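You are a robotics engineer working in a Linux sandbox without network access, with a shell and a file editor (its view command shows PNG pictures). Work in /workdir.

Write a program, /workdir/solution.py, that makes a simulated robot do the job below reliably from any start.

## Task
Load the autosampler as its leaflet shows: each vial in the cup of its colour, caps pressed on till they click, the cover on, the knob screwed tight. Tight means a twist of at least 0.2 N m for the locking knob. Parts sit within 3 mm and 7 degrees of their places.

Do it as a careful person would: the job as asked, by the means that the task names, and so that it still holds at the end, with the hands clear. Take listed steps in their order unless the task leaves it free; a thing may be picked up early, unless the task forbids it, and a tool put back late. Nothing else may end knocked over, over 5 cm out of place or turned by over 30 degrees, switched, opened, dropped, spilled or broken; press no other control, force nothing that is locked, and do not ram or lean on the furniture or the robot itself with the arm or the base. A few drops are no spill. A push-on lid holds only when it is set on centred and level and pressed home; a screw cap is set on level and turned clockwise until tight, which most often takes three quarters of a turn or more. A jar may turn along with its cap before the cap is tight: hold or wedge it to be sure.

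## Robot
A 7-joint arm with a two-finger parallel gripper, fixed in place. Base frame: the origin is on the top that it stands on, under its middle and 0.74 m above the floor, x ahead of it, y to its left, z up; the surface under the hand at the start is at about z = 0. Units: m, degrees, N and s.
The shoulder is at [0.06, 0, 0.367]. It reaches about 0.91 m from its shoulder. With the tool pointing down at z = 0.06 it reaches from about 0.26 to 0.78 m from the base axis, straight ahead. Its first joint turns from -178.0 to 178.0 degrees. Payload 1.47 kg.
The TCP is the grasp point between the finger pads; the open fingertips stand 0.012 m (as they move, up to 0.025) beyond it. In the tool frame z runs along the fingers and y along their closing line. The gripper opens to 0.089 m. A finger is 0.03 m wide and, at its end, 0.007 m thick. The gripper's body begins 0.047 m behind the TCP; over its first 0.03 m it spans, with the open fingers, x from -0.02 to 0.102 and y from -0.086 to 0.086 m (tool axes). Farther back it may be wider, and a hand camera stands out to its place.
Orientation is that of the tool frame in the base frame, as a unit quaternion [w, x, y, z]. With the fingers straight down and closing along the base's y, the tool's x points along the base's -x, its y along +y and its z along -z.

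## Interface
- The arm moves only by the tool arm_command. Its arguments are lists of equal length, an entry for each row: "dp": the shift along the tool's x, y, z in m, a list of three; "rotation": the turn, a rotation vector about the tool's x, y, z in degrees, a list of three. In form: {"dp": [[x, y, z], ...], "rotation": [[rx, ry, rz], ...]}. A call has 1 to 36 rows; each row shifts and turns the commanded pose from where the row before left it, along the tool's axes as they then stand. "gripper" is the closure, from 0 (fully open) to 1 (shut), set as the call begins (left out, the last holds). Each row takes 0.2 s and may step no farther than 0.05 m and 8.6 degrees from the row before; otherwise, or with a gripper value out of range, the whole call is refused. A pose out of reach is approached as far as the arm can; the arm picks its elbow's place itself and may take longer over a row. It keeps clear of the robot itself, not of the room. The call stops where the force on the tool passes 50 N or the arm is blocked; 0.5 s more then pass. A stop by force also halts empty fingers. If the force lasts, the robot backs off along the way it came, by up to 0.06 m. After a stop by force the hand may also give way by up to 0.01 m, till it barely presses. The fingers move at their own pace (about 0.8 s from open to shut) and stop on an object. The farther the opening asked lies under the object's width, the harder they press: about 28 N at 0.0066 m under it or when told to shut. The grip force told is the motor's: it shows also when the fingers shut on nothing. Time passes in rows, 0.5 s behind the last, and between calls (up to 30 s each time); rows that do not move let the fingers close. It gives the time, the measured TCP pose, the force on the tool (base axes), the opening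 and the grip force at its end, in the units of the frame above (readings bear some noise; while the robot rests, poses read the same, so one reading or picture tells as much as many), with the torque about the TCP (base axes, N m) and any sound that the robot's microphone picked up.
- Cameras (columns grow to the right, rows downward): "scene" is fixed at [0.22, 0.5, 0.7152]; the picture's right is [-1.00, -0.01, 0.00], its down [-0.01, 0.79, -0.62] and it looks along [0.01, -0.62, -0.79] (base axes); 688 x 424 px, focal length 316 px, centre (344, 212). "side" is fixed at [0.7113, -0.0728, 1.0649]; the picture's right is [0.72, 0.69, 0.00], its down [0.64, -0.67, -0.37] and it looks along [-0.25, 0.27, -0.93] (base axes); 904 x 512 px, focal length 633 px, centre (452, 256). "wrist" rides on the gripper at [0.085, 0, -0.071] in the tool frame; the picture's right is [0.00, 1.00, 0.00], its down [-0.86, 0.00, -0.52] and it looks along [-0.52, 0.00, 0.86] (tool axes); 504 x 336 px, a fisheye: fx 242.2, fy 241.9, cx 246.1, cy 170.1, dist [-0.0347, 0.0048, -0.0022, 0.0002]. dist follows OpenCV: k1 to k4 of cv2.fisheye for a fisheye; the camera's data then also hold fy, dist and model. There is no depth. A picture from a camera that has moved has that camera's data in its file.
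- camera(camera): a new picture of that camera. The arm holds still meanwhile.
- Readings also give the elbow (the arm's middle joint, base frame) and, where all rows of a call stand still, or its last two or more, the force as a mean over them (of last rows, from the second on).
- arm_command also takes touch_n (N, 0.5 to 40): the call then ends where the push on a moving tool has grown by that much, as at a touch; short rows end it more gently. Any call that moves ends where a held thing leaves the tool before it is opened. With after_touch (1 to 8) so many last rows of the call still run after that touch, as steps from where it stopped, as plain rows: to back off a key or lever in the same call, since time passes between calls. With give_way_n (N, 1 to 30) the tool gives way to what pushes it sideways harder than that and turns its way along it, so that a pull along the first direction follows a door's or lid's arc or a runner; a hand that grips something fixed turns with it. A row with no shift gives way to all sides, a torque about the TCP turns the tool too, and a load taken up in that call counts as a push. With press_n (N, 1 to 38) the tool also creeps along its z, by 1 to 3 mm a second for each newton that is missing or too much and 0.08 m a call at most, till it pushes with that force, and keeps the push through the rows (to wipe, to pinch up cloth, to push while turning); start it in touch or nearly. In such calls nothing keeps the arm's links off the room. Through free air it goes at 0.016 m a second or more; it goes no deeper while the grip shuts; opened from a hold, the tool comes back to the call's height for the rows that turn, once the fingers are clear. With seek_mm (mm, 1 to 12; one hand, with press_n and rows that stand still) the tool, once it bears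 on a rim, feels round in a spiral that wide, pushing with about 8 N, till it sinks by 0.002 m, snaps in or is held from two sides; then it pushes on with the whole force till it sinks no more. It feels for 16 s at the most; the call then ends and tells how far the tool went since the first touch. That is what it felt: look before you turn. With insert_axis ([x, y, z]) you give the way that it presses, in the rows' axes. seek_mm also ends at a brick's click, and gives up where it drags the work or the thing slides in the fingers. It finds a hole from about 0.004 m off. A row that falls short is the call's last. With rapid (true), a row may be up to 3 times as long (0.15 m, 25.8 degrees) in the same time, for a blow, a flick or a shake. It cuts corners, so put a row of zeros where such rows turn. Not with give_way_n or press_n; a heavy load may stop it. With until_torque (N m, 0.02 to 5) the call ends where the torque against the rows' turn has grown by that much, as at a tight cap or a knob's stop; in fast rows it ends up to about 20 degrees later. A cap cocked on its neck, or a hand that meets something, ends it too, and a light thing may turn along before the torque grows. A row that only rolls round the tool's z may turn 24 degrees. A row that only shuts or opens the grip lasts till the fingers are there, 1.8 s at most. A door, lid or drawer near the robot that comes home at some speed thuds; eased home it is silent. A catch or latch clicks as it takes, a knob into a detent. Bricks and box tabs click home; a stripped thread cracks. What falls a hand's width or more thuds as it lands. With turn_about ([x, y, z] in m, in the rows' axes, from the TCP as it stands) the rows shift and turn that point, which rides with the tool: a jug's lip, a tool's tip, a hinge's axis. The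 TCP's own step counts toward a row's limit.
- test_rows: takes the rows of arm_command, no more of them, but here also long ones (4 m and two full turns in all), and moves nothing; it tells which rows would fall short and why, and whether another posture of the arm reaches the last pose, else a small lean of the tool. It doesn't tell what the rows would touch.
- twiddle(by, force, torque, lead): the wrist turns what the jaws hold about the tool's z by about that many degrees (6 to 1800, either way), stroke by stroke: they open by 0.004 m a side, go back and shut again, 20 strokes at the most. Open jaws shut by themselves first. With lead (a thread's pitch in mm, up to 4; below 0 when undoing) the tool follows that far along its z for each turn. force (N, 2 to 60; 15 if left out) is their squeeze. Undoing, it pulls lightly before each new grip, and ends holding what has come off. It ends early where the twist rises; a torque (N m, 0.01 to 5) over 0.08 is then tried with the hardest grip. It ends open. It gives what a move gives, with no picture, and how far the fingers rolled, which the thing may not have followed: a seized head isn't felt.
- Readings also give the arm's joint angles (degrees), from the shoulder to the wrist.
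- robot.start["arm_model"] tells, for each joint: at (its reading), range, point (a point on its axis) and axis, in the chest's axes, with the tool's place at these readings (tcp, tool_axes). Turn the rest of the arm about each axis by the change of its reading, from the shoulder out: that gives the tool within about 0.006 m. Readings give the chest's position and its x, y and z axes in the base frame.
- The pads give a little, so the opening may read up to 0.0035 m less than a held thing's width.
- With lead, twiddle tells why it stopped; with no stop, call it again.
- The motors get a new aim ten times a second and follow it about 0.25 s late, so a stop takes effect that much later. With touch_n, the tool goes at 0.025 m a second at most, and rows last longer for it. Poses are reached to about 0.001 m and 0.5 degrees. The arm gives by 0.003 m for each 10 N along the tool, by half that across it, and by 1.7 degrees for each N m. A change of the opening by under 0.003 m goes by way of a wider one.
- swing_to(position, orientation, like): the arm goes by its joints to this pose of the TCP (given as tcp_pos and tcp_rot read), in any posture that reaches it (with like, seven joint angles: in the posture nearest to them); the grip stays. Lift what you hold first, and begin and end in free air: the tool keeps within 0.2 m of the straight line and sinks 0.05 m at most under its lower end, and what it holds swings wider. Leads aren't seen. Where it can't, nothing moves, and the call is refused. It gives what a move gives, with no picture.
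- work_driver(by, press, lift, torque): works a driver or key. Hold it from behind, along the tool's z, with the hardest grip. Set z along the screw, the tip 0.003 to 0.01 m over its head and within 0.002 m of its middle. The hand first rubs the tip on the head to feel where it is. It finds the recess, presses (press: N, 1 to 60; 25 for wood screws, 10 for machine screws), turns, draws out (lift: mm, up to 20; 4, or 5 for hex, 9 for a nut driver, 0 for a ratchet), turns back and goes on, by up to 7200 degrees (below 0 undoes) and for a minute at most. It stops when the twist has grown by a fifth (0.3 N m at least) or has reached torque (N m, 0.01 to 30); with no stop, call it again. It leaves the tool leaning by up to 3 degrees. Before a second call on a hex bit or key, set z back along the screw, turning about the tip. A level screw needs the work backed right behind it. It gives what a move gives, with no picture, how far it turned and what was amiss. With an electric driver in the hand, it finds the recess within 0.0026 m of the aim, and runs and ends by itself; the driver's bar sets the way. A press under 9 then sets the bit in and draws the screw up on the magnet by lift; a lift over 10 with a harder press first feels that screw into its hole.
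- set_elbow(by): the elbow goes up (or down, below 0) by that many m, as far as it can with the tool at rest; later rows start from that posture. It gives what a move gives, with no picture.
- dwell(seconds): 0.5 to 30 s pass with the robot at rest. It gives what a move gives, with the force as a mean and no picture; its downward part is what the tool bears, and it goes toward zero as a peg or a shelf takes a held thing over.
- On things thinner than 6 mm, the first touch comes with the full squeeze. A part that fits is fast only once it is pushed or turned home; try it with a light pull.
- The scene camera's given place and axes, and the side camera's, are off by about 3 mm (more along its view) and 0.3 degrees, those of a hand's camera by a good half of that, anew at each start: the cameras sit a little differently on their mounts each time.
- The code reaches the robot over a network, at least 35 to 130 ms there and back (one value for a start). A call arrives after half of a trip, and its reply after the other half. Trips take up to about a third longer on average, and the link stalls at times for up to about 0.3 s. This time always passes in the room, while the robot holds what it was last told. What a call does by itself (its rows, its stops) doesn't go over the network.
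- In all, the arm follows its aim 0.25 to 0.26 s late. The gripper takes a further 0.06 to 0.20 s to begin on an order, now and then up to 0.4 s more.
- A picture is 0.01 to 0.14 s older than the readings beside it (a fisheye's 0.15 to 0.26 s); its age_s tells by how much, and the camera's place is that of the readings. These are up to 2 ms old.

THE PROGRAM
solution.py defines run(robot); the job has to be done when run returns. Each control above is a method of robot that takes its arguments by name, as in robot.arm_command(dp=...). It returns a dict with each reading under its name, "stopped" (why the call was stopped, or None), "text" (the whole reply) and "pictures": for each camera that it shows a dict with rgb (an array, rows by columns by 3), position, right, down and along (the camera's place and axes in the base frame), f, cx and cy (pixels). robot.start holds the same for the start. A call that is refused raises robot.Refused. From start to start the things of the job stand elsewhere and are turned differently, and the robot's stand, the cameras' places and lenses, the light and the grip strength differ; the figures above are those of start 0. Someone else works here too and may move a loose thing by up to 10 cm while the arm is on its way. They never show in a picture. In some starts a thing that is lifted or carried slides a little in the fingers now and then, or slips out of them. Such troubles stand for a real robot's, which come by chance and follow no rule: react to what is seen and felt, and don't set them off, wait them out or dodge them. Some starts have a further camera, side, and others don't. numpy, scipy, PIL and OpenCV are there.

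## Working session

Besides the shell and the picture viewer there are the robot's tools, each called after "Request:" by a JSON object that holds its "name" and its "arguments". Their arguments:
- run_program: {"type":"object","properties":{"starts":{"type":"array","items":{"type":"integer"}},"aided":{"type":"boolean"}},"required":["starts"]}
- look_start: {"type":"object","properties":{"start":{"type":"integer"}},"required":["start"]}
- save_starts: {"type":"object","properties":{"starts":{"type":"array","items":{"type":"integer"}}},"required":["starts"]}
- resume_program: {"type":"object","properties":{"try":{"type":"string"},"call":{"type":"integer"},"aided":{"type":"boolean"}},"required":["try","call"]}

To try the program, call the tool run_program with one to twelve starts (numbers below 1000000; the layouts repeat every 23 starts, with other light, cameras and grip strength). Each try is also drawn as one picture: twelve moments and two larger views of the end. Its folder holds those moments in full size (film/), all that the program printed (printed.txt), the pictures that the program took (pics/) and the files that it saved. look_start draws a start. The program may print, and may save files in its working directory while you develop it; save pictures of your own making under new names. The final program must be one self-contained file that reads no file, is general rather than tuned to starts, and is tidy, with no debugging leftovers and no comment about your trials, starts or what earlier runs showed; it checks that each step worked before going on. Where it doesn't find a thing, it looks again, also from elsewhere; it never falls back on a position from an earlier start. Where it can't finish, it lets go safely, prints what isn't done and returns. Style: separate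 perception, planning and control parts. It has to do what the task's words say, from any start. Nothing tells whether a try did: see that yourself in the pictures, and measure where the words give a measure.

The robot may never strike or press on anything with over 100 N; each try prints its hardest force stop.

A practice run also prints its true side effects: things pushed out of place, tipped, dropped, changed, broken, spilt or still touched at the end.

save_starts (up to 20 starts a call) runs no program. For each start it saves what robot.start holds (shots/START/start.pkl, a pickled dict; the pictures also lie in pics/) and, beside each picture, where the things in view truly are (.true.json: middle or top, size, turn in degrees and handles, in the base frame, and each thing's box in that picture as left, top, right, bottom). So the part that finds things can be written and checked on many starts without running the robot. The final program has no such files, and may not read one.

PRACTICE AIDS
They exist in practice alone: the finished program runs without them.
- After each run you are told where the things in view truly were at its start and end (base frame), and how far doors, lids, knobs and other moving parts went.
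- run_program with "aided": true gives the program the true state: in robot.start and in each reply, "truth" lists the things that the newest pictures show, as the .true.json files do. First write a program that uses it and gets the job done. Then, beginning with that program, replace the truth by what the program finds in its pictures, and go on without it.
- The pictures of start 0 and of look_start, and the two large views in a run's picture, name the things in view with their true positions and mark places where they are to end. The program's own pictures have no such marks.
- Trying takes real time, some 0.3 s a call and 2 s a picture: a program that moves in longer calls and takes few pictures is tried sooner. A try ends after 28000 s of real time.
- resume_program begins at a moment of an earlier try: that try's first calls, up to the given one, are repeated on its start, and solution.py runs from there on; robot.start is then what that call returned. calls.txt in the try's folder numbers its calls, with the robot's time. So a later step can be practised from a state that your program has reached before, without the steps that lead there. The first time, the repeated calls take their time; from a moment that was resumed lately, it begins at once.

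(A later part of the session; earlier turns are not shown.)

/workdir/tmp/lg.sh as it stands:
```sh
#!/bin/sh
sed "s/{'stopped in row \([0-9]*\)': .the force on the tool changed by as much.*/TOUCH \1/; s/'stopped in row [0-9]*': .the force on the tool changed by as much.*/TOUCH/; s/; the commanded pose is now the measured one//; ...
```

Request:
{"name": "run_program", "arguments": {"starts": [100,101,102,103,105,106,107,108,110,111,47,48], "aided": true}}

```text
start 100: the program ran to its end; ended at 1691 s after 571 calls; force stops 0; side effects: none; picture: runs/028_start100/film.png
truly, at the start (base frame, m): vial carousel middle [0.746, 0.18, 0.039], turned -135.0 degrees; blank vial middle [0.802, 0.301, 0.032], turned -105.0 degrees; standard vial middle [0.656, 0.248, 0.032], turned 166.0 degrees; autosampler vial middle [0.633, 0.292, 0.032], turned -31.0 degrees; autosampler vial middle [0.615, 0.345, 0.032], turned 108.0 degrees; autosampler vial middle [0.287, 0.148, 0.026], turned 115.0 degrees; autosampler vial middle [0.336, 0.189, 0.026], turned -129.0 degrees; autosampler vial middle [0.555, 0.245, 0.032], turned 139.0 degrees; standard vial middle [0.481, 0.206, 0.032], turned -105.0 degrees; carousel cover middle [0.463, -0.103, 0.015], turned -135.0 degrees; snap cap middle [0.217, 0.136, 0.006], turned -12.0 degrees; snap cap middle [0.476, 0.358, 0.006], turned -110.0 degrees; snap cap middle [0.303, -0.104, 0.012], turned -9.0 degrees; snap cap middle [0.456, 0.167, 0.012], turned 63.0 degrees; snap cap middle [0.388, 0.22, 0.006], turned -87.0 degrees; snap cap middle [0.316, 0.089, 0.006], turned 113.0 degrees
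truly, at the end (base frame, m): vial carousel middle [0.584, 0.053, 0.081], turned -133.0 degrees; blank vial middle [0.54, 0.094, 0.082], turned -125.0 degrees; standard vial middle [0.582, 0.113, 0.082], turned -162.0 degrees; autosampler vial middle [0.543, 0.01, 0.082], turned -53.0 degrees; autosampler vial middle [0.585, -0.006, 0.082], turned 50.0 degrees; autosampler vial middle [0.627, 0.013, 0.082], turned 86.0 degrees; autosampler vial middle [0.644, 0.055, 0.082], turned -173.0 degrees; autosampler vial middle [0.625, 0.097, 0.082], turned 118.0 degrees; standard vial middle [0.524, 0.052, 0.082], turned -132.0 degrees; carousel cover middle [0.463, -0.103, 0.015], turned -135.0 degrees; snap cap middle [0.627, 0.263, 0.018], turned -150.0 degrees; snap cap middle [0.476, 0.358, 0.006], turned -110.0 degrees; snap cap middle [0.303, -0.104, 0.012], turned -9.0 degrees; snap cap middle [0.456, 0.168, 0.012], turned 63.0 degrees; snap cap middle [0.388, 0.22, 0.006], turned -87.0 degrees; snap cap middle [0.316, 0.089, 0.006], turned 113.0 degrees
white cap at cup 1: it slipped out of the fingers
white cap at cup 1: it is not where it was
white cap at cup 1: the fingers cannot get at it
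white cap at cup 1: it is not where it was
white cap at cup 1: it is not where it was
white cap at cup 1: it is not where it was
white cap at cup 1: it is not where it was
white cap at cup 1: it is not where it was
white cap at cup 1: it is not where it was
white cap at cup 1: it is not where it was
Stopped, as it keeps going wrong. Not done: white cap at cup 1, red cap at cup 2, blue cap at cup 3, blue cap at cup 4, blue cap at cup 5, blue cap at cup 6, blue cap at cup 7, red cap at cup 8, cover, orange knob

start 101: the program ran to its end; ended at 1349 s after 530 calls; force stops 0; side effects: none; picture: runs/028_start101/film.png
truly, at the start (base frame, m): vial carousel middle [0.4, 0.655, 0.039], turned -90.0 degrees; blank vial middle [0.235, 0.482, 0.032], turned 164.0 degrees; standard vial middle [0.277, 0.687, 0.032], turned -90.0 degrees; autosampler vial middle [0.376, 0.77, 0.032], turned 164.0 degrees; autosampler vial middle [0.133, 0.522, 0.026], turned 180.0 degrees; autosampler vial middle [0.109, 0.381, 0.026], turned -114.0 degrees; autosampler vial middle [0.062, 0.629, 0.026], turned -25.0 degrees; autosampler vial middle [0.258, 0.409, 0.032], turned -72.0 degrees; standard vial middle [0.29, 0.612, 0.032], turned -102.0 degrees; carousel cover middle [0.4, 0.255, 0.015], turned -90.0 degrees; snap cap middle [0.408, 0.139, 0.012], turned -88.0 degrees; snap cap middle [0.196, 0.401, 0.012], turned 114.0 degrees; snap cap middle [0.481, 0.039, 0.006], turned 118.0 degrees; snap cap middle [0.108, 0.302, 0.006], turned 144.0 degrees; snap cap middle [0.262, 0.209, 0.012], turned 158.0 degrees; snap cap middle [0.199, 0.169, 0.012], turned 132.0 degrees
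truly, at the end (base frame, m): vial carousel middle [0.375, 0.451, 0.081], turned -89.0 degrees; blank vial middle [0.316, 0.449, 0.082], turned 159.0 degrees; standard vial middle [0.331, 0.492, 0.082], turned -58.0 degrees; autosampler vial middle [0.376, 0.391, 0.082], turned 153.0 degrees; autosampler vial middle [0.419, 0.409, 0.082], turned 106.0 degrees; autosampler vial middle [0.435, 0.452, 0.082], turned -143.0 degrees; autosampler vial middle [0.416, 0.494, 0.082], turned -47.0 degrees; autosampler vial middle [0.373, 0.511, 0.082], turned -10.0 degrees; standard vial middle [0.334, 0.407, 0.082], turned -109.0 degrees; carousel cover middle [0.375, 0.451, 0.123], turned -90.0 degrees; snap cap middle [0.316, 0.449, 0.106], turned -40.0 degrees; snap cap middle [0.334, 0.407, 0.106], turned 78.0 degrees; snap cap middle [0.373, 0.511, 0.106], turned 172.0 degrees; snap cap middle [0.435, 0.452, 0.106], turned 116.0 degrees; snap cap middle [0.419, 0.409, 0.106], turned 159.0 degrees; snap cap middle [0.416, 0.494, 0.106], turned 141.0 degrees
carousel: it slipped out of the fingers
red cap at cup 2: it slipped out of the fingers
blue cap at cup 6: it slipped out of the fingers
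red cap at cup 8: it slipped out of the fingers
orange knob: it slipped out of the fingers
The autosampler is loaded.

start 102: the program ran to its end; ended at 1524 s after 605 calls; force stops 0; side effects: none; picture: runs/028_start102/film.png
truly, at the start (base frame, m): vial carousel middle [0.245, 0.4, 0.039], turned 0.0 degrees; blank vial middle [0.129, 0.374, 0.032], turned 114.0 degrees; standard vial middle [0.367, 0.214, 0.032], turned 91.0 degrees; autosampler vial middle [0.32, 0.286, 0.032], turned -125.0 degrees; autosampler vial middle [0.47, 0.264, 0.032], turned -1.0 degrees; autosampler vial middle [0.282, 0.215, 0.032], turned -114.0 degrees; autosampler vial middle [0.428, 0.231, 0.032], turned -46.0 degrees; autosampler vial middle [0.338, 0.098, 0.026], turned -30.0 degrees; standard vial middle [0.214, 0.195, 0.032], turned -143.0 degrees; carousel cover middle [0.645, 0.4, 0.015], turned 0.0 degrees; snap cap middle [0.64, 0.291, 0.012], turned 150.0 degrees; snap cap middle [0.597, 0.066, 0.006], turned -3.0 degrees; snap cap middle [0.492, 0.222, 0.012], turned 24.0 degrees; snap cap middle [0.611, 0.148, 0.006], turned 179.0 degrees; snap cap middle [0.755, 0.263, 0.012], turned -96.0 degrees; snap cap middle [0.437, 0.131, 0.006], turned 114.0 degrees
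truly, at the end (base frame, m): vial carousel middle [0.45, 0.375, 0.081], turned 1.0 degrees; blank vial middle [0.451, 0.315, 0.082], turned 70.0 degrees; standard vial middle [0.493, 0.333, 0.082], turned 62.0 degrees; autosampler vial middle [0.51, 0.376, 0.082], turned -133.0 degrees; autosampler vial middle [0.493, 0.418, 0.082], turned 127.0 degrees; autosampler vial middle [0.45, 0.435, 0.082], turned -107.0 degrees; autosampler vial middle [0.407, 0.417, 0.082], turned -68.0 degrees; autosampler vial middle [0.391, 0.374, 0.082], turned -7.0 degrees; standard vial middle [0.409, 0.332, 0.082], turned -165.0 degrees; carousel cover middle [0.451, 0.375, 0.123], turned 0.0 degrees; snap cap middle [0.451, 0.315, 0.106], turned 120.0 degrees; snap cap middle [0.409, 0.332, 0.106], turned -43.0 degrees; snap cap middle [0.51, 0.376, 0.106], turned 32.0 degrees; snap cap middle [0.407, 0.417, 0.106], turned -77.0 degrees; snap cap middle [0.391, 0.374, 0.106], turned 66.0 degrees; snap cap middle [0.45, 0.435, 0.106], turned 145.0 degrees
carousel: it slipped out of the fingers
blue cap at cup 4: it slipped out of the fingers
blue cap at cup 6: it slipped out of the fingers
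blue cap at cup 7: it slipped out of the fingers
red cap at cup 8: it slipped out of the fingers
red cap at cup 8: it is not where it was
The autosampler is loaded.

start 103: the program ran to its end; ended at 1577 s after 542 calls; force stops 0; side effects: none; picture: runs/028_start103/film.png
truly, at the start (base frame, m): vial carousel middle [0.746, 0.18, 0.039], turned -135.0 degrees; blank vial middle [0.513, 0.211, 0.032], turned 68.0 degrees; standard vial middle [0.594, 0.266, 0.032], turned -29.0 degrees; autosampler vial middle [0.635, 0.246, 0.032], turned 102.0 degrees; autosampler vial middle [0.538, 0.379, 0.026], turned -46.0 degrees; autosampler vial middle [0.558, 0.436, 0.026], turned 71.0 degrees; autosampler vial middle [0.455, 0.329, 0.026], turned 179.0 degrees; autosampler vial middle [0.547, 0.23, 0.032], turned -134.0 degrees; standard vial middle [0.443, 0.248, 0.026], turned 169.0 degrees; carousel cover middle [0.463, -0.103, 0.015], turned -135.0 degrees; snap cap middle [0.494, 0.151, 0.012], turned 119.0 degrees; snap cap middle [0.385, 0.111, 0.012], turned -39.0 degrees; snap cap middle [0.433, 0.076, 0.012], turned 120.0 degrees; snap cap middle [0.337, 0.147, 0.006], turned 104.0 degrees; snap cap middle [0.535, 0.177, 0.012], turned -133.0 degrees; snap cap middle [0.233, -0.228, 0.006], turned 180.0 degrees
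truly, at the end (base frame, m): vial carousel middle [0.584, 0.053, 0.081], turned -136.0 degrees; blank vial middle [0.542, 0.096, 0.082], turned 52.0 degrees; standard vial middle [0.524, 0.054, 0.082], turned -52.0 degrees; autosampler vial middle [0.541, 0.011, 0.082], turned 85.0 degrees; autosampler vial middle [0.583, -0.008, 0.082], turned -115.0 degrees; autosampler vial middle [0.625, 0.009, 0.082], turned 33.0 degrees; autosampler vial middle [0.644, 0.051, 0.082], turned 134.0 degrees; autosampler vial middle [0.627, 0.094, 0.082], turned -148.0 degrees; standard vial middle [0.585, 0.112, 0.082], turned -169.0 degrees; carousel cover middle [0.463, -0.103, 0.015], turned -135.0 degrees; snap cap middle [0.639, 0.249, 0.018], turned 75.0 degrees; snap cap middle [0.385, 0.111, 0.012], turned -39.0 degrees; snap cap middle [0.433, 0.076, 0.012], turned 120.0 degrees; snap cap middle [0.337, 0.147, 0.006], turned 104.0 degrees; snap cap middle [0.667, 0.268, 0.012], turned 150.0 degrees; snap cap middle [0.233, -0.228, 0.006], turned 180.0 degrees
carousel: it slipped out of the fingers
white cap at cup 1: it slipped out of the fingers
white cap at cup 1: it is not where it was
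white cap at cup 1: it is not where it was
white cap at cup 1: it is not where it was
white cap at cup 1: it is not where it was
white cap at cup 1: it is not where it was
white cap at cup 1: the fingers cannot get at it
white cap at cup 1: it is not where it was
white cap at cup 1: the fingers cannot get at it
white cap at cup 1: the fingers cannot get at it
Stopped, as it keeps going wrong. Not done: white cap at cup 1, red cap at cup 2, blue cap at cup 3, blue cap at cup 4, blue cap at cup 5, blue cap at cup 6, blue cap at cup 7, red cap at cup 8, cover, orange knob

start 105: the program ran to its end; ended at 1981 s after 759 calls; force stops 0; side effects: none; picture: runs/028_start105/film.png
truly, at the start (base frame, m): vial carousel middle [0.746, 0.251, 0.039], turned -135.0 degrees; blank vial middle [0.42, 0.47, 0.026], turned -169.0 degrees; standard vial middle [0.494, 0.25, 0.032], turned 130.0 degrees; autosampler vial middle [0.783, 0.37, 0.032], turned 178.0 degrees; autosampler vial middle [0.448, 0.199, 0.032], turned 6.0 degrees; autosampler vial middle [0.379, 0.158, 0.032], turned -137.0 degrees; autosampler vial middle [0.438, 0.365, 0.026], turned 10.0 degrees; autosampler vial middle [0.732, 0.389, 0.032], turned 138.0 degrees; standard vial middle [0.536, 0.464, 0.026], turned -73.0 degrees; carousel cover middle [0.463, -0.032, 0.015], turned -135.0 degrees; snap cap middle [0.263, 0.038, 0.012], turned -120.0 degrees; snap cap middle [0.556, 0.27, 0.012], turned -18.0 degrees; snap cap middle [0.514, 0.292, 0.012], turned 83.0 degrees; snap cap middle [0.279, -0.154, 0.006], turned 81.0 degrees; snap cap middle [0.183, 0.218, 0.006], turned 132.0 degrees; snap cap middle [0.255, 0.236, 0.006], turned -99.0 degrees
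truly, at the end (base frame, m): vial carousel middle [0.584, 0.123, 0.081], turned -134.0 degrees; blank vial middle [0.541, 0.165, 0.082], turned 148.0 degrees; standard vial middle [0.524, 0.122, 0.082], turned 117.0 degrees; autosampler vial middle [0.542, 0.081, 0.082], turned 169.0 degrees; autosampler vial middle [0.585, 0.063, 0.082], turned -61.0 degrees; autosampler vial middle [0.627, 0.081, 0.082], turned -159.0 degrees; autosampler vial middle [0.644, 0.124, 0.082], turned -19.0 degrees; autosampler vial middle [0.626, 0.167, 0.082], turned 132.0 degrees; standard vial middle [0.583, 0.183, 0.082], turned -87.0 degrees; carousel cover middle [0.583, 0.124, 0.123], turned -135.0 degrees; snap cap middle [0.541, 0.165, 0.106], turned -90.0 degrees; snap cap middle [0.524, 0.122, 0.106], turned 38.0 degrees; snap cap middle [0.542, 0.081, 0.106], turned 111.0 degrees; snap cap middle [0.644, 0.124, 0.106], turned 149.0 degrees; snap cap middle [0.627, 0.081, 0.106], turned 104.0 degrees; snap cap middle [0.626, 0.167, 0.106], turned 148.0 degrees
white cap at cup 1: it slipped out of the fingers
white cap at cup 1: it is not where it was
white cap at cup 1: it is not where it was
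white cap at cup 1: it is not where it was
white cap at cup 1: it is not where it was
white cap at cup 1: the fingers did not close on it
white cap at cup 1: it is not where it was
blue cap at cup 5: it slipped out of the fingers
blue cap at cup 5: it is not where it was
The autosampler is loaded.

start 106: the program ran to its end; ended at 1346 s after 554 calls; force stops 0; side effects: none; picture: runs/028_start106/film.png
truly, at the start (base frame, m): vial carousel middle [0.264, 0.349, 0.039], turned -84.0 degrees; blank vial middle [0.134, 0.329, 0.032], turned -114.0 degrees; standard vial middle [0.357, 0.152, 0.032], turned 136.0 degrees; autosampler vial middle [0.266, 0.011, 0.026], turned 43.0 degrees; autosampler vial middle [0.449, 0.111, 0.026], turned 84.0 degrees; autosampler vial middle [0.361, 0.018, 0.026], turned -17.0 degrees; autosampler vial middle [0.461, 0.067, 0.026], turned 127.0 degrees; autosampler vial middle [0.596, 0.09, 0.026], turned -73.0 degrees; standard vial middle [0.493, 0.142, 0.032], turned -70.0 degrees; carousel cover middle [0.645, 0.35, 0.015], turned 0.0 degrees; snap cap middle [0.661, 0.21, 0.012], turned 36.0 degrees; snap cap middle [0.783, 0.386, 0.012], turned -76.0 degrees; snap cap middle [0.536, 0.182, 0.012], turned 40.0 degrees; snap cap middle [0.586, 0.157, 0.012], turned 69.0 degrees; snap cap middle [0.417, 0.17, 0.012], turned -180.0 degrees; snap cap middle [0.783, 0.196, 0.012], turned -139.0 degrees
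truly, at the end (base frame, m): vial carousel middle [0.45, 0.325, 0.081], turned 1.0 degrees; blank vial middle [0.451, 0.265, 0.082], turned -152.0 degrees; standard vial middle [0.409, 0.283, 0.082], turned 136.0 degrees; autosampler vial middle [0.511, 0.326, 0.082], turned 81.0 degrees; autosampler vial middle [0.493, 0.368, 0.082], turned 61.0 degrees; autosampler vial middle [0.449, 0.385, 0.082], turned 36.0 degrees; autosampler vial middle [0.408, 0.367, 0.082], turned 128.0 degrees; autosampler vial middle [0.39, 0.324, 0.082], turned -36.0 degrees; standard vial middle [0.494, 0.283, 0.082], turned -77.0 degrees; carousel cover middle [0.451, 0.325, 0.123], turned 0.0 degrees; snap cap middle [0.451, 0.265, 0.106], turned 51.0 degrees; snap cap middle [0.409, 0.283, 0.106], turned -97.0 degrees; snap cap middle [0.493, 0.368, 0.106], turned -62.0 degrees; snap cap middle [0.449, 0.385, 0.106], turned 113.0 degrees; snap cap middle [0.511, 0.326, 0.106], turned 168.0 degrees; snap cap middle [0.408, 0.367, 0.106], turned -115.0 degrees
white cap at cup 1: it slipped out of the fingers
red cap at cup 2: it slipped out of the fingers
blue cap at cup 3: it slipped out of the fingers
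blue cap at cup 4: it slipped out of the fingers
The autosampler is loaded.

start 107: the program ran to its end; ended at 1581 s after 634 calls; force stops 0; side effects: none; picture: runs/028_start107/film.png
truly, at the start (base frame, m): vial carousel middle [0.705, -0.25, 0.039], turned 180.0 degrees; blank vial middle [0.577, -0.113, 0.032], turned -167.0 degrees; standard vial middle [0.609, -0.052, 0.032], turned 176.0 degrees; autosampler vial middle [0.517, -0.093, 0.032], turned 141.0 degrees; autosampler vial middle [0.6, 0.018, 0.026], turned 125.0 degrees; autosampler vial middle [0.429, -0.082, 0.032], turned -34.0 degrees; autosampler vial middle [0.779, -0.066, 0.032], turned 89.0 degrees; autosampler vial middle [0.719, 0.011, 0.026], turned -132.0 degrees; standard vial middle [0.812, -0.222, 0.032], turned 17.0 degrees; carousel cover middle [0.305, -0.25, 0.015], turned 180.0 degrees; snap cap middle [0.368, 0.086, 0.006], turned -75.0 degrees; snap cap middle [0.107, -0.157, 0.006], turned 79.0 degrees; snap cap middle [0.679, -0.065, 0.012], turned -60.0 degrees; snap cap middle [0.264, -0.136, 0.012], turned -105.0 degrees; snap cap middle [0.308, 0.031, 0.006], turned 153.0 degrees; snap cap middle [0.05, -0.187, 0.006], turned 20.0 degrees
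truly, at the end (base frame, m): vial carousel middle [0.5, -0.225, 0.081], turned -179.0 degrees; blank vial middle [0.499, -0.165, 0.082], turned -121.0 degrees; standard vial middle [0.457, -0.184, 0.082], turned 162.0 degrees; autosampler vial middle [0.441, -0.226, 0.083], turned 91.0 degrees; autosampler vial middle [0.46, -0.268, 0.082], turned 135.0 degrees; autosampler vial middle [0.502, -0.285, 0.082], turned -54.0 degrees; autosampler vial middle [0.544, -0.267, 0.082], turned 76.0 degrees; autosampler vial middle [0.561, -0.224, 0.082], turned -153.0 degrees; standard vial middle [0.542, -0.182, 0.082], turned 18.0 degrees; carousel cover middle [0.389, -0.257, 0.067], turned 160.0 degrees; snap cap middle [0.499, -0.165, 0.106], turned -127.0 degrees; snap cap middle [0.542, -0.182, 0.106], turned 139.0 degrees; snap cap middle [0.46, -0.268, 0.106], turned -79.0 degrees; snap cap middle [0.502, -0.285, 0.106], turned -103.0 degrees; snap cap middle [0.544, -0.267, 0.106], turned 140.0 degrees; snap cap middle [0.561, -0.224, 0.106], turned 96.0 degrees
red cap at cup 2: it slipped out of the fingers
red cap at cup 2: it is not where it was
blue cap at cup 3: it slipped out of the fingers
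blue cap at cup 6: it slipped out of the fingers
blue cap at cup 7: it slipped out of the fingers
cover: it slipped out of the fingers
cover: it is not where it was
cover: it is not where it was
cover: the fingers cannot get at it
Stopped, as it is nowhere to be seen. Not done: cover, orange knob

start 108: the program ran to its end; ended at 1365 s after 545 calls; force stops 0; side effects: none; picture: runs/028_start108/film.png
truly, at the start (base frame, m): vial carousel middle [0.735, 0.242, 0.039], turned -132.0 degrees; blank vial middle [0.446, 0.192, 0.032], turned 62.0 degrees; standard vial middle [0.459, 0.356, 0.026], turned 111.0 degrees; autosampler vial middle [0.659, 0.329, 0.032], turned 79.0 degrees; autosampler vial middle [0.388, 0.306, 0.026], turned 177.0 degrees; autosampler vial middle [0.509, 0.448, 0.026], turned -141.0 degrees; autosampler vial middle [0.635, 0.298, 0.032], turned 141.0 degrees; autosampler vial middle [0.466, 0.41, 0.026], turned -43.0 degrees; standard vial middle [0.622, 0.505, 0.026], turned 41.0 degrees; carousel cover middle [0.463, -0.032, 0.015], turned -135.0 degrees; snap cap middle [0.311, -0.171, 0.006], turned -11.0 degrees; snap cap middle [0.531, 0.291, 0.012], turned 54.0 degrees; snap cap middle [0.413, 0.266, 0.006], turned 44.0 degrees; snap cap middle [0.302, 0.088, 0.012], turned 7.0 degrees; snap cap middle [0.269, -0.031, 0.012], turned 41.0 degrees; snap cap middle [0.496, 0.22, 0.012], turned 150.0 degrees
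truly, at the end (base frame, m): vial carousel middle [0.584, 0.123, 0.081], turned -136.0 degrees; blank vial middle [0.542, 0.166, 0.082], turned 38.0 degrees; standard vial middle [0.523, 0.125, 0.082], turned 88.0 degrees; autosampler vial middle [0.541, 0.082, 0.082], turned 55.0 degrees; autosampler vial middle [0.583, 0.063, 0.082], turned 101.0 degrees; autosampler vial middle [0.626, 0.08, 0.082], turned 179.0 degrees; autosampler vial middle [0.643, 0.122, 0.082], turned 132.0 degrees; autosampler vial middle [0.627, 0.165, 0.082], turned -74.0 degrees; standard vial middle [0.585, 0.183, 0.082], turned 35.0 degrees; carousel cover middle [0.584, 0.124, 0.123], turned -136.0 degrees; snap cap middle [0.542, 0.166, 0.106], turned 58.0 degrees; snap cap middle [0.523, 0.125, 0.106], turned -14.0 degrees; snap cap middle [0.583, 0.063, 0.106], turned 88.0 degrees; snap cap middle [0.627, 0.165, 0.106], turned 162.0 degrees; snap cap middle [0.643, 0.122, 0.106], turned -39.0 degrees; snap cap middle [0.541, 0.082, 0.106], turned 65.0 degrees
red cap at cup 2: it slipped out of the fingers
blue cap at cup 5: it slipped out of the fingers
blue cap at cup 6: it slipped out of the fingers
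blue cap at cup 7: it has slid in the fingers
red cap at cup 8: it slipped out of the fingers
The autosampler is loaded.

start 110: the program ran to its end; ended at 1119 s after 437 calls; force stops 0; side effects: none; picture: runs/028_start110/film.png
truly, at the start (base frame, m): vial carousel middle [0.746, 0.18, 0.039], turned -135.0 degrees; blank vial middle [0.56, 0.194, 0.032], turned 120.0 degrees; standard vial middle [0.682, 0.369, 0.032], turned -116.0 degrees; autosampler vial middle [0.451, 0.352, 0.026], turned -90.0 degrees; autosampler vial middle [0.59, 0.3, 0.032], turned -73.0 degrees; autosampler vial middle [0.496, 0.218, 0.032], turned 67.0 degrees; autosampler vial middle [0.79, 0.312, 0.032], turned 24.0 degrees; autosampler vial middle [0.56, 0.395, 0.026], turned -87.0 degrees; standard vial middle [0.529, 0.167, 0.032], turned 14.0 degrees; carousel cover middle [0.463, -0.103, 0.015], turned -135.0 degrees; snap cap middle [0.463, 0.172, 0.012], turned 173.0 degrees; snap cap middle [0.419, 0.14, 0.012], turned 17.0 degrees; snap cap middle [0.418, 0.255, 0.006], turned 11.0 degrees; snap cap middle [0.205, -0.121, 0.006], turned 170.0 degrees; snap cap middle [0.46, 0.101, 0.012], turned -9.0 degrees; snap cap middle [0.375, 0.071, 0.012], turned 72.0 degrees
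truly, at the end (base frame, m): vial carousel middle [0.584, 0.053, 0.081], turned -135.0 degrees; blank vial middle [0.542, 0.096, 0.082], turned 99.0 degrees; standard vial middle [0.524, 0.054, 0.082], turned -138.0 degrees; autosampler vial middle [0.541, 0.011, 0.082], turned -128.0 degrees; autosampler vial middle [0.583, -0.006, 0.082], turned -133.0 degrees; autosampler vial middle [0.626, 0.01, 0.082], turned 35.0 degrees; autosampler vial middle [0.644, 0.053, 0.082], turned -14.0 degrees; autosampler vial middle [0.626, 0.096, 0.082], turned -117.0 degrees; standard vial middle [0.584, 0.114, 0.082], turned 91.0 degrees; carousel cover middle [0.584, 0.053, 0.123], turned -135.0 degrees; snap cap middle [0.542, 0.096, 0.106], turned -150.0 degrees; snap cap middle [0.524, 0.054, 0.106], turned 22.0 degrees; snap cap middle [0.644, 0.053, 0.106], turned -35.0 degrees; snap cap middle [0.626, 0.096, 0.106], turned -145.0 degrees; snap cap middle [0.541, 0.011, 0.106], turned 28.0 degrees; snap cap middle [0.626, 0.01, 0.106], turned 69.0 degrees
brown vial at cup 2: it slipped out of the fingers
brown vial at cup 2: it is not where it was
brown vial at cup 8: it is not where it was
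blue cap at cup 4: it has slid in the fingers
blue cap at cup 5: it slipped out of the fingers
cover: it does not go on
The autosampler is loaded.

start 111: the program ran to its end; ended at 1588 s after 637 calls; force stops 0; side effects: none; picture: runs/028_start111/film.png
truly, at the start (base frame, m): vial carousel middle [0.675, 0.109, 0.039], turned -135.0 degrees; blank vial middle [0.509, 0.322, 0.026], turned 48.0 degrees; standard vial middle [0.64, 0.23, 0.032], turned 31.0 degrees; autosampler vial middle [0.372, 0.254, 0.026], turned 117.0 degrees; autosampler vial middle [0.431, 0.128, 0.032], turned 74.0 degrees; autosampler vial middle [0.419, 0.209, 0.026], turned 138.0 degrees; autosampler vial middle [0.607, 0.293, 0.032], turned -16.0 degrees; autosampler vial middle [0.467, 0.105, 0.032], turned -46.0 degrees; standard vial middle [0.498, 0.188, 0.032], turned 54.0 degrees; carousel cover middle [0.392, -0.173, 0.015], turned -135.0 degrees; snap cap middle [0.309, -0.104, 0.012], turned -9.0 degrees; snap cap middle [0.385, 0.098, 0.012], turned 54.0 degrees; snap cap middle [0.348, 0.174, 0.006], turned -107.0 degrees; snap cap middle [0.098, -0.187, 0.006], turned 1.0 degrees; snap cap middle [0.344, 0.001, 0.012], turned -50.0 degrees; snap cap middle [0.376, 0.037, 0.012], turned -67.0 degrees
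truly, at the end (base frame, m): vial carousel middle [0.513, -0.018, 0.081], turned -136.0 degrees; blank vial middle [0.471, 0.025, 0.082], turned 18.0 degrees; standard vial middle [0.514, 0.043, 0.082], turned -25.0 degrees; autosampler vial middle [0.469, -0.06, 0.082], turned 86.0 degrees; autosampler vial middle [0.512, -0.077, 0.082], turned 44.0 degrees; autosampler vial middle [0.555, -0.06, 0.082], turned 99.0 degrees; autosampler vial middle [0.573, -0.018, 0.082], turned -48.0 degrees; autosampler vial middle [0.556, 0.024, 0.082], turned -84.0 degrees; standard vial middle [0.453, -0.016, 0.082], turned 23.0 degrees; carousel cover middle [0.513, -0.018, 0.123], turned -135.0 degrees; snap cap middle [0.471, 0.025, 0.106], turned 19.0 degrees; snap cap middle [0.453, -0.016, 0.106], turned -83.0 degrees; snap cap middle [0.512, -0.077, 0.106], turned -144.0 degrees; snap cap middle [0.573, -0.018, 0.106], turned 68.0 degrees; snap cap middle [0.556, 0.024, 0.106], turned -70.0 degrees; snap cap middle [0.469, -0.06, 0.106], turned 128.0 degrees
carousel: it is not where it was
carousel: it slipped out of the fingers
brown vial at cup 8: it slipped out of the fingers
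brown vial at cup 8: the robot refused: it found no way there; nothing moved
red cap at cup 2: it slipped out of the fingers
blue cap at cup 3: it slipped out of the fingers
blue cap at cup 4: it slipped out of the fingers
blue cap at cup 4: it has slid in the fingers
blue cap at cup 5: it slipped out of the fingers
orange knob: it slipped out of the fingers
The autosampler is loaded.

start 47: the program ran to its end; ended at 1980 s after 668 calls; force stops 0; side effects: none; picture: runs/028_start47/film.png
truly, at the start (base frame, m): vial carousel middle [0.655, -0.4, 0.039], turned 180.0 degrees; blank vial middle [0.771, -0.328, 0.032], turned -113.0 degrees; standard vial middle [0.517, -0.09, 0.026], turned 89.0 degrees; autosampler vial middle [0.713, -0.202, 0.032], turned -90.0 degrees; autosampler vial middle [0.427, -0.119, 0.026], turned 128.0 degrees; autosampler vial middle [0.669, -0.116, 0.026], turned 106.0 degrees; autosampler vial middle [0.66, -0.291, 0.032], turned -130.0 degrees; autosampler vial middle [0.76, -0.157, 0.026], turned -27.0 degrees; standard vial middle [0.475, -0.118, 0.026], turned 24.0 degrees; carousel cover middle [0.255, -0.4, 0.015], turned -180.0 degrees; snap cap middle [0.159, -0.103, 0.006], turned -90.0 degrees; snap cap middle [0.521, -0.224, 0.012], turned 34.0 degrees; snap cap middle [0.058, -0.215, 0.006], turned -114.0 degrees; snap cap middle [0.363, -0.142, 0.006], turned -31.0 degrees; snap cap middle [0.414, -0.238, 0.012], turned -111.0 degrees; snap cap middle [0.427, -0.055, 0.006], turned -132.0 degrees
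truly, at the end (base frame, m): vial carousel middle [0.45, -0.375, 0.081], turned 180.0 degrees; blank vial middle [0.45, -0.316, 0.082], turned -128.0 degrees; standard vial middle [0.492, -0.333, 0.082], turned 82.0 degrees; autosampler vial middle [0.39, -0.376, 0.082], turned -113.0 degrees; autosampler vial middle [0.408, -0.418, 0.082], turned 69.0 degrees; autosampler vial middle [0.45, -0.436, 0.082], turned 68.0 degrees; autosampler vial middle [0.493, -0.418, 0.082], turned -160.0 degrees; autosampler vial middle [0.51, -0.376, 0.082], turned -56.0 degrees; standard vial middle [0.408, -0.333, 0.082], turned -14.0 degrees; carousel cover middle [0.255, -0.4, 0.015], turned 180.0 degrees; snap cap middle [0.594, -0.129, 0.012], turned -120.0 degrees; snap cap middle [0.521, -0.224, 0.012], turned 34.0 degrees; snap cap middle [0.058, -0.215, 0.006], turned -114.0 degrees; snap cap middle [0.363, -0.142, 0.006], turned -31.0 degrees; snap cap middle [0.414, -0.238, 0.012], turned -111.0 degrees; snap cap middle [0.427, -0.055, 0.006], turned -132.0 degrees
white cap at cup 1: it slipped out of the fingers
white cap at cup 1: it is not where it was
white cap at cup 1: it is not where it was
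white cap at cup 1: it is not where it was
white cap at cup 1: it is not where it was
white cap at cup 1: it is not where it was
white cap at cup 1: it is not where it was
white cap at cup 1: it is not where it was
white cap at cup 1: it is not where it was
white cap at cup 1: it is not where it was
Stopped, as it keeps going wrong. Not done: white cap at cup 1, red cap at cup 2, blue cap at cup 3, blue cap at cup 4, blue cap at cup 5, blue cap at cup 6, blue cap at cup 7, red cap at cup 8, cover, orange knob

start 48: the program ran to its end; ended at 1502 s after 623 calls; force stops 0; side effects: none; picture: runs/028_start48/film.png
truly, at the start (base frame, m): vial carousel middle [0.758, -0.15, 0.039], turned 75.0 degrees; blank vial middle [0.742, 0.046, 0.032], turned 6.0 degrees; standard vial middle [0.646, 0.05, 0.032], turned -77.0 degrees; autosampler vial middle [0.793, 0.028, 0.032], turned -180.0 degrees; autosampler vial middle [0.651, 0.114, 0.026], turned 1.0 degrees; autosampler vial middle [0.476, 0.039, 0.032], turned 141.0 degrees; autosampler vial middle [0.725, 0.193, 0.026], turned 173.0 degrees; autosampler vial middle [0.418, 0.163, 0.026], turned -121.0 degrees; standard vial middle [0.603, 0.133, 0.026], turned -87.0 degrees; carousel cover middle [0.305, -0.15, 0.015], turned 180.0 degrees; snap cap middle [0.408, 0.017, 0.012], turned 16.0 degrees; snap cap middle [0.635, -0.011, 0.012], turned -14.0 degrees; snap cap middle [0.096, -0.249, 0.006], turned -140.0 degrees; snap cap middle [0.194, -0.049, 0.012], turned 150.0 degrees; snap cap middle [0.562, 0.023, 0.012], turned 35.0 degrees; snap cap middle [0.113, -0.172, 0.006], turned 142.0 degrees
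truly, at the end (base frame, m): vial carousel middle [0.5, -0.125, 0.081], turned -179.0 degrees; blank vial middle [0.5, -0.065, 0.082], turned -38.0 degrees; standard vial middle [0.458, -0.083, 0.082], turned -90.0 degrees; autosampler vial middle [0.441, -0.125, 0.082], turned 158.0 degrees; autosampler vial middle [0.459, -0.168, 0.082], turned -20.0 degrees; autosampler vial middle [0.502, -0.185, 0.082], turned 104.0 degrees; autosampler vial middle [0.543, -0.166, 0.082], turned 136.0 degrees; autosampler vial middle [0.56, -0.124, 0.082], turned -159.0 degrees; standard vial middle [0.542, -0.081, 0.082], turned -82.0 degrees; carousel cover middle [0.5, -0.125, 0.123], turned 180.0 degrees; snap cap middle [0.5, -0.065, 0.106], turned 9.0 degrees; snap cap middle [0.458, -0.083, 0.106], turned -19.0 degrees; snap cap middle [0.56, -0.124, 0.106], turned 173.0 degrees; snap cap middle [0.459, -0.168, 0.106], turned 136.0 degrees; snap cap middle [0.441, -0.125, 0.106], turned 13.0 degrees; snap cap middle [0.543, -0.166, 0.106], turned -164.0 degrees
carousel: it slipped out of the fingers
brown vial at cup 8: it slipped out of the fingers
blue cap at cup 4: it slipped out of the fingers
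blue cap at cup 7: it slipped out of the fingers
blue cap at cup 7: it is not where it was
blue cap at cup 7: it slipped out of the fingers
blue cap at cup 7: it is not where it was
blue cap at cup 7: it has slid in the fingers
cover: it slipped out of the fingers
cover: it is not where it was
orange knob: it slipped out of the fingers
The autosampler is loaded.
```

```bash
cd /workdir; for r in 100 103 47 105; do echo == $r; sh tmp/lg.sh runs/028_start$r 200 | sed -n '/^SLOT white cap/,/^SLOT red/p' | awk '/picture/{n=$3} !/^ #/ && !/^SLOT/ && !/before/ {print "p" n, $0}' | sed 's/np.float64//g; s/array//g' | cut -c1-125 | head -24; done
```

```text
== 100
p57 hover white cap was [216.8 137.2 0. ] d [-0.7 -0.4 0. ] rot [0. 0. 0.] score 0.81
p58 picked white cap was [216. 136.8 0. ] d [ 0.7 -0.9 0. ] rot [ 0. 0. -142.5] score 0.77
p59 hover white cap was [314. 266.2 0. ] d [-0. 0.1 0. ] rot [0. 0. 0.] score 0.81
p60 picked white cap was [314. 266.3 0. ] d [ 0.3 -0.3 0. ] rot [ 0. -0. -0.] score 0.57
p60 INJECT DROP white cap [489. 159. 167.]
p60 TROUBLE it slipped out of the fingers
p63 near [('white cap', 0.7, 0.0, ([0.5461, 0.1948, 0.012 ]))]
p64 hover white cap was [546.1 194.8 6. ] d [-0.1 0.1 12. ] rot [180. 0. 0.] score 0.78
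p65 hover white cap was [546.1 195. 18. ] d [ 0.4 -0.3 0. ] rot [0. 0. 0.] score 0.84
p66 picked white cap was [546.4 194.7 18. ] d [-0.2 0.7 0. ] rot [-0. -0. 15.] score 0.89
p67 hover white cap was [627.7 260.3 17.8] d [-4.5 9. 0. ] rot [ -0. 0. -177.4] score 0.57
p68 hover white cap was [623.2 269.4 17.8] d [-4.4 -4.4 0. ] rot [ 0. 0. -4.9] score 0.38
p69 hover white cap was [618.8 265. 17.8] d [10.6 -6.8 -0. ] rot [ 0. -0. 178.7] score 0.47
p69 TROUBLE it is not where it was
p72 near [('white cap', 0.52, 90.0, ([0.8574, 0.2689, 0.0178]))]
p72 TROUBLE the fingers cannot get at it
p75 near [('white cap', 0.63, 90.0, ([0.7176, 0.4212, 0.0118]))]
p76 TROUBLE it is not where it was
p79 near [('white cap', 0.57, 90.0, ([0.4922, 0.2233, 0.0178]))]
p80 TROUBLE it is not where it was
p83 near []
p93 all over [] [('cap', 'white')]
p107 all over [('white cap', 0.43, 90.0)] []
p108 hover white cap was [624.3 269.5 17.8] d [ 6.4 -11. 0. ] rot [ 0. -0. -179.3] score 0.65
== 103
p60 hover white cap was [494. 150.8 6. ] d [-0.2 -0. 0. ] rot [0. 0. 0.] score 0.92
p61 picked white cap was [493.9 150.8 6. ] d [ 0.4 0. -0. ] rot [ 0. 0. -90.] score 0.47
p61 INJECT DROP white cap [499. 148. 128.]
p61 TROUBLE it slipped out of the fingers
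p64 near [('white cap', 0.73, 0.0, ([0.5391, 0.1549, 0.012 ]))]
p65 hover white cap was [539.1 154.9 6. ] d [ 0.8 -0.3 12. ] rot [180. 0. 0.] score 0.65
p66 hover white cap was [539.8 154.6 18. ] d [ 0. -0.4 0. ] rot [0. 0. 0.] score 0.90
p67 picked white cap was [539.9 154.2 18. ] d [ 0.5 0.2 -0. ] rot [ -0. 0. 112.5] score 0.68
p68 hover white cap was [640.3 251.3 18. ] d [1.6 0.6 0. ] rot [0. 0. 0.] score 0.90
p69 picked white cap was [641.9 252. 18. ] d [ 0.1 -0.1 -0. ] rot [ -0. -0. 172.6] score 0.94
p70 hover white cap was [642.4 245.3 17.8] d [-4.7 8.5 0. ] rot [ -0. 0. -178.5] score 0.70
p71 hover white cap was [637.8 253.8 17.8] d [ 0.1 -0.7 0. ] rot [ 0. -0. -1.] score 0.58
p72 picked white cap was [637.9 253.1 17.8] d [ 0.3 -0.7 -0. ] rot [ 0. -0. 0.4] score 0.68
p73 hover white cap was [646. 254. 17.8] d [-11.7 -5.8 0. ] rot [ 0. 0. 179.3] score 0.60
p74 hover white cap was [634.3 248.1 17.8] d [0. 0.1 0. ] rot [ 0. -0. 0.5] score 0.77
p75 picked white cap was [634.3 248.2 17.8] d [-0.8 -0.7 -0. ] rot [ 0. -0. -0.1] score 0.69
p76 hover white cap was [646.2 249.4 17.8] d [-13. 1.2 0. ] rot [ 0. -0. 179.1] score 0.72
p77 hover white cap was [633.2 250.6 17.8] d [11.5 -2.8 -0. ] rot [ -0. 0. -179.1] score 0.71
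p78 hover white cap was [644.7 247.8 17.8] d [-11.8 2.8 0. ] rot [ 0. -0. 178.6] score 0.75
p78 TROUBLE it is not where it was
p81 near [('white cap', 0.62, 90.0, ([0.6395, 0.2487, 0.0178]))]
p82 hover white cap was [645.3 247.1 17.8] d [-12. 4. 0.] rot [ -0. 0. -179.6] score 0.66
p83 hover white cap was [633.3 251. 17.8] d [11.6 -3.7 -0. ] rot [ 0. -0. 178.9] score 0.73
p84 hover white cap was [644.9 247.3 17.8] d [-11.7 3.7 0. ] rot [ -0. 0. -178.7] score 0.71
== 47
p59 hover white cap was [ 159.7 -102.2 0. ] d [-1.2 0.1 0. ] rot [0. 0. 0.] score 0.83
p60 picked white cap was [ 158.5 -102.1 0. ] d [ 0. 0.2 -0. ] rot [ -0. 0. 180.] score 0.59
p61 hover white cap was [ 349.7 -214.6 6. ] d [0.5 0.1 0. ] rot [0. 0. 0.] score 0.90
p62 picked white cap was [ 350.2 -214.5 6. ] d [-0.2 -0.2 0. ] rot [ -0. 0. -22.6] score 0.77
p62 INJECT DROP white cap [ 374. -237. 156.]
p62 TROUBLE it slipped out of the fingers
p65 near [('white cap', 0.74, 0.0, ([ 0.3483, -0.2687, 0.012 ]))]
p66 hover white cap was [ 348.3 -268.7 6. ] d [ 0.6 -0.7 12. ] rot [180. 0. 0.] score 0.78
p67 hover white cap was [ 348.9 -269.4 18. ] d [-0.5 0.5 0. ] rot [0. 0. 0.] score 0.93
p68 picked white cap was [ 348.4 -268.9 18. ] d [ 0.1 0.2 -0. ] rot [ 0. -0. -22.5] score 0.91
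p69 hover white cap was [ 593.4 -129.7 11.8] d [ -2.7 -11.7 0. ] rot [ 0. 0. 177.6] score 0.63
p70 hover white cap was [ 590.7 -141.4 11.8] d [ 6.5 11.1 -0. ] rot [ -0. -0. -177.1] score 0.52
p71 hover white cap was [ 597.1 -130.3 11.8] d [ -6.3 -11. 0. ] rot [ 0. 0. 177.6] score 0.66
p71 TROUBLE it is not where it was
p74 near [('white cap', 0.56, 90.0, ([0.7903, 0.1091, 0.0118]))]
p75 TROUBLE it is not where it was
p78 near [('white cap', 0.53, 90.0, ([ 0.5977, -0.137 , 0.0118]))]
p79 TROUBLE it is not where it was
p82 near []
p92 all over [] [('cap', 'white')]
p106 all over [('white cap', 0.42, 0.0)] []
p107 hover white cap was [ 595.2 -136.2 0. ] d [ 0.4 2.8 12. ] rot [180. 0. 0.] score 0.45
p108 TROUBLE it is not where it was
p111 near []
== 105
p59 hover white cap was [262.5 38.3 6. ] d [-0.1 -0.6 0. ] rot [0. 0. 0.] score 0.93
p60 picked white cap was [262.4 37.8 6. ] d [ 0. -0.2 -0. ] rot [ -0. -0. -172.5] score 0.77
p61 hover white cap was [384. 153.2 6. ] d [-0.4 0.1 0. ] rot [0. 0. 0.] score 0.95
p62 picked white cap was [383.6 153.3 6. ] d [-0. 0. -0.] rot [ 0. 0. -7.6] score 0.86
p62 INJECT DROP white cap [409. 158. 129.]
p62 TROUBLE it slipped out of the fingers
p65 near [('white cap', 0.59, 0.0, ([0.3774, 0.1845, 0.012 ]))]
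p66 hover white cap was [377.4 184.5 6. ] d [-2.9 5. 12. ] rot [180. 0. 0.] score 0.53
p67 hover white cap was [374.5 189.5 18. ] d [ 2.8 -5.3 0. ] rot [0. 0. 0.] score 0.82
p68 hover white cap was [377.3 184.2 18. ] d [-0.9 3. 0. ] rot [0. 0. 0.] score 0.75
p68 TROUBLE it is not where it was
p71 near [('white cap', 0.59, 0.0, ([0.3785, 0.1848, 0.012 ]))]
p72 hover white cap was [378.5 184.8 6. ] d [-6.9 5.6 12. ] rot [180. 0. 0.] score 0.57
p73 hover white cap was [371.6 190.4 18. ] d [ 5.3 -5.7 0. ] rot [0. 0. 0.] score 0.72
p74 hover white cap was [376.8 184.7 18. ] d [-0.8 2.5 0. ] rot [0. 0. 0.] score 0.76
p75 picked white cap was [376. 187.2 18. ] d [-0.5 -0.5 -0. ] rot [ 0. -0. -45.2] score 0.43
p76 hover white cap was [456.2 364.3 12. ] d [2.5 1.7 0. ] rot [0. 0. 0.] score 0.75
p77 hover white cap was [458.7 366. 12. ] d [ 0. -0.6 0. ] rot [0. 0. 0.] score 0.74
p78 picked white cap was [458.7 365.3 12. ] d [-0.2 0.2 -0. ] rot [ 0. 0. -180.] score 0.51
p79 TROUBLE it is not where it was
p82 near [('white cap', 0.58, 90.0, ([0.429 , 0.2287, 0.0178]))]
p83 TROUBLE it is not where it was
p86 near [('white cap', 0.68, 0.0, ([0.4529, 0.3395, 0.006 ]))]
p87 hover white cap was [452.9 339.5 0. ] d [-0.5 -0.3 12. ] rot [180. 0. 0.] score 0.68
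```

```bash
cd /workdir; ls; cat build.sh; wc -l dev/p*.py; ls tries 2>/dev/null | tail -5
```

```text
__pycache__
build.sh
data
dev
old
pics
runs
shots
solution.py
start0
tmp
#!/bin/sh
# build.sh            -> final program;  build.sh dev [experiment] -> with the development log
cd /workdir
if [ "$1" = dev ]; then cat dev/p[0-9]_*.py dev/hook.py $2 > solution.py; else cat dev/p[0-9]_*.py | grep -v '^ *note(' > solution.py; fi
python3 -m py_compile solution.py && wc -l solution.py
  112 dev/p0_head.py
  132 dev/p1_dims.py
  366 dev/p2_view.py
  366 dev/p3_parts.py
  406 dev/p4_plan.py
  120 dev/p5_ctrl.py
  407 dev/p6_job.py
 1909 total
```

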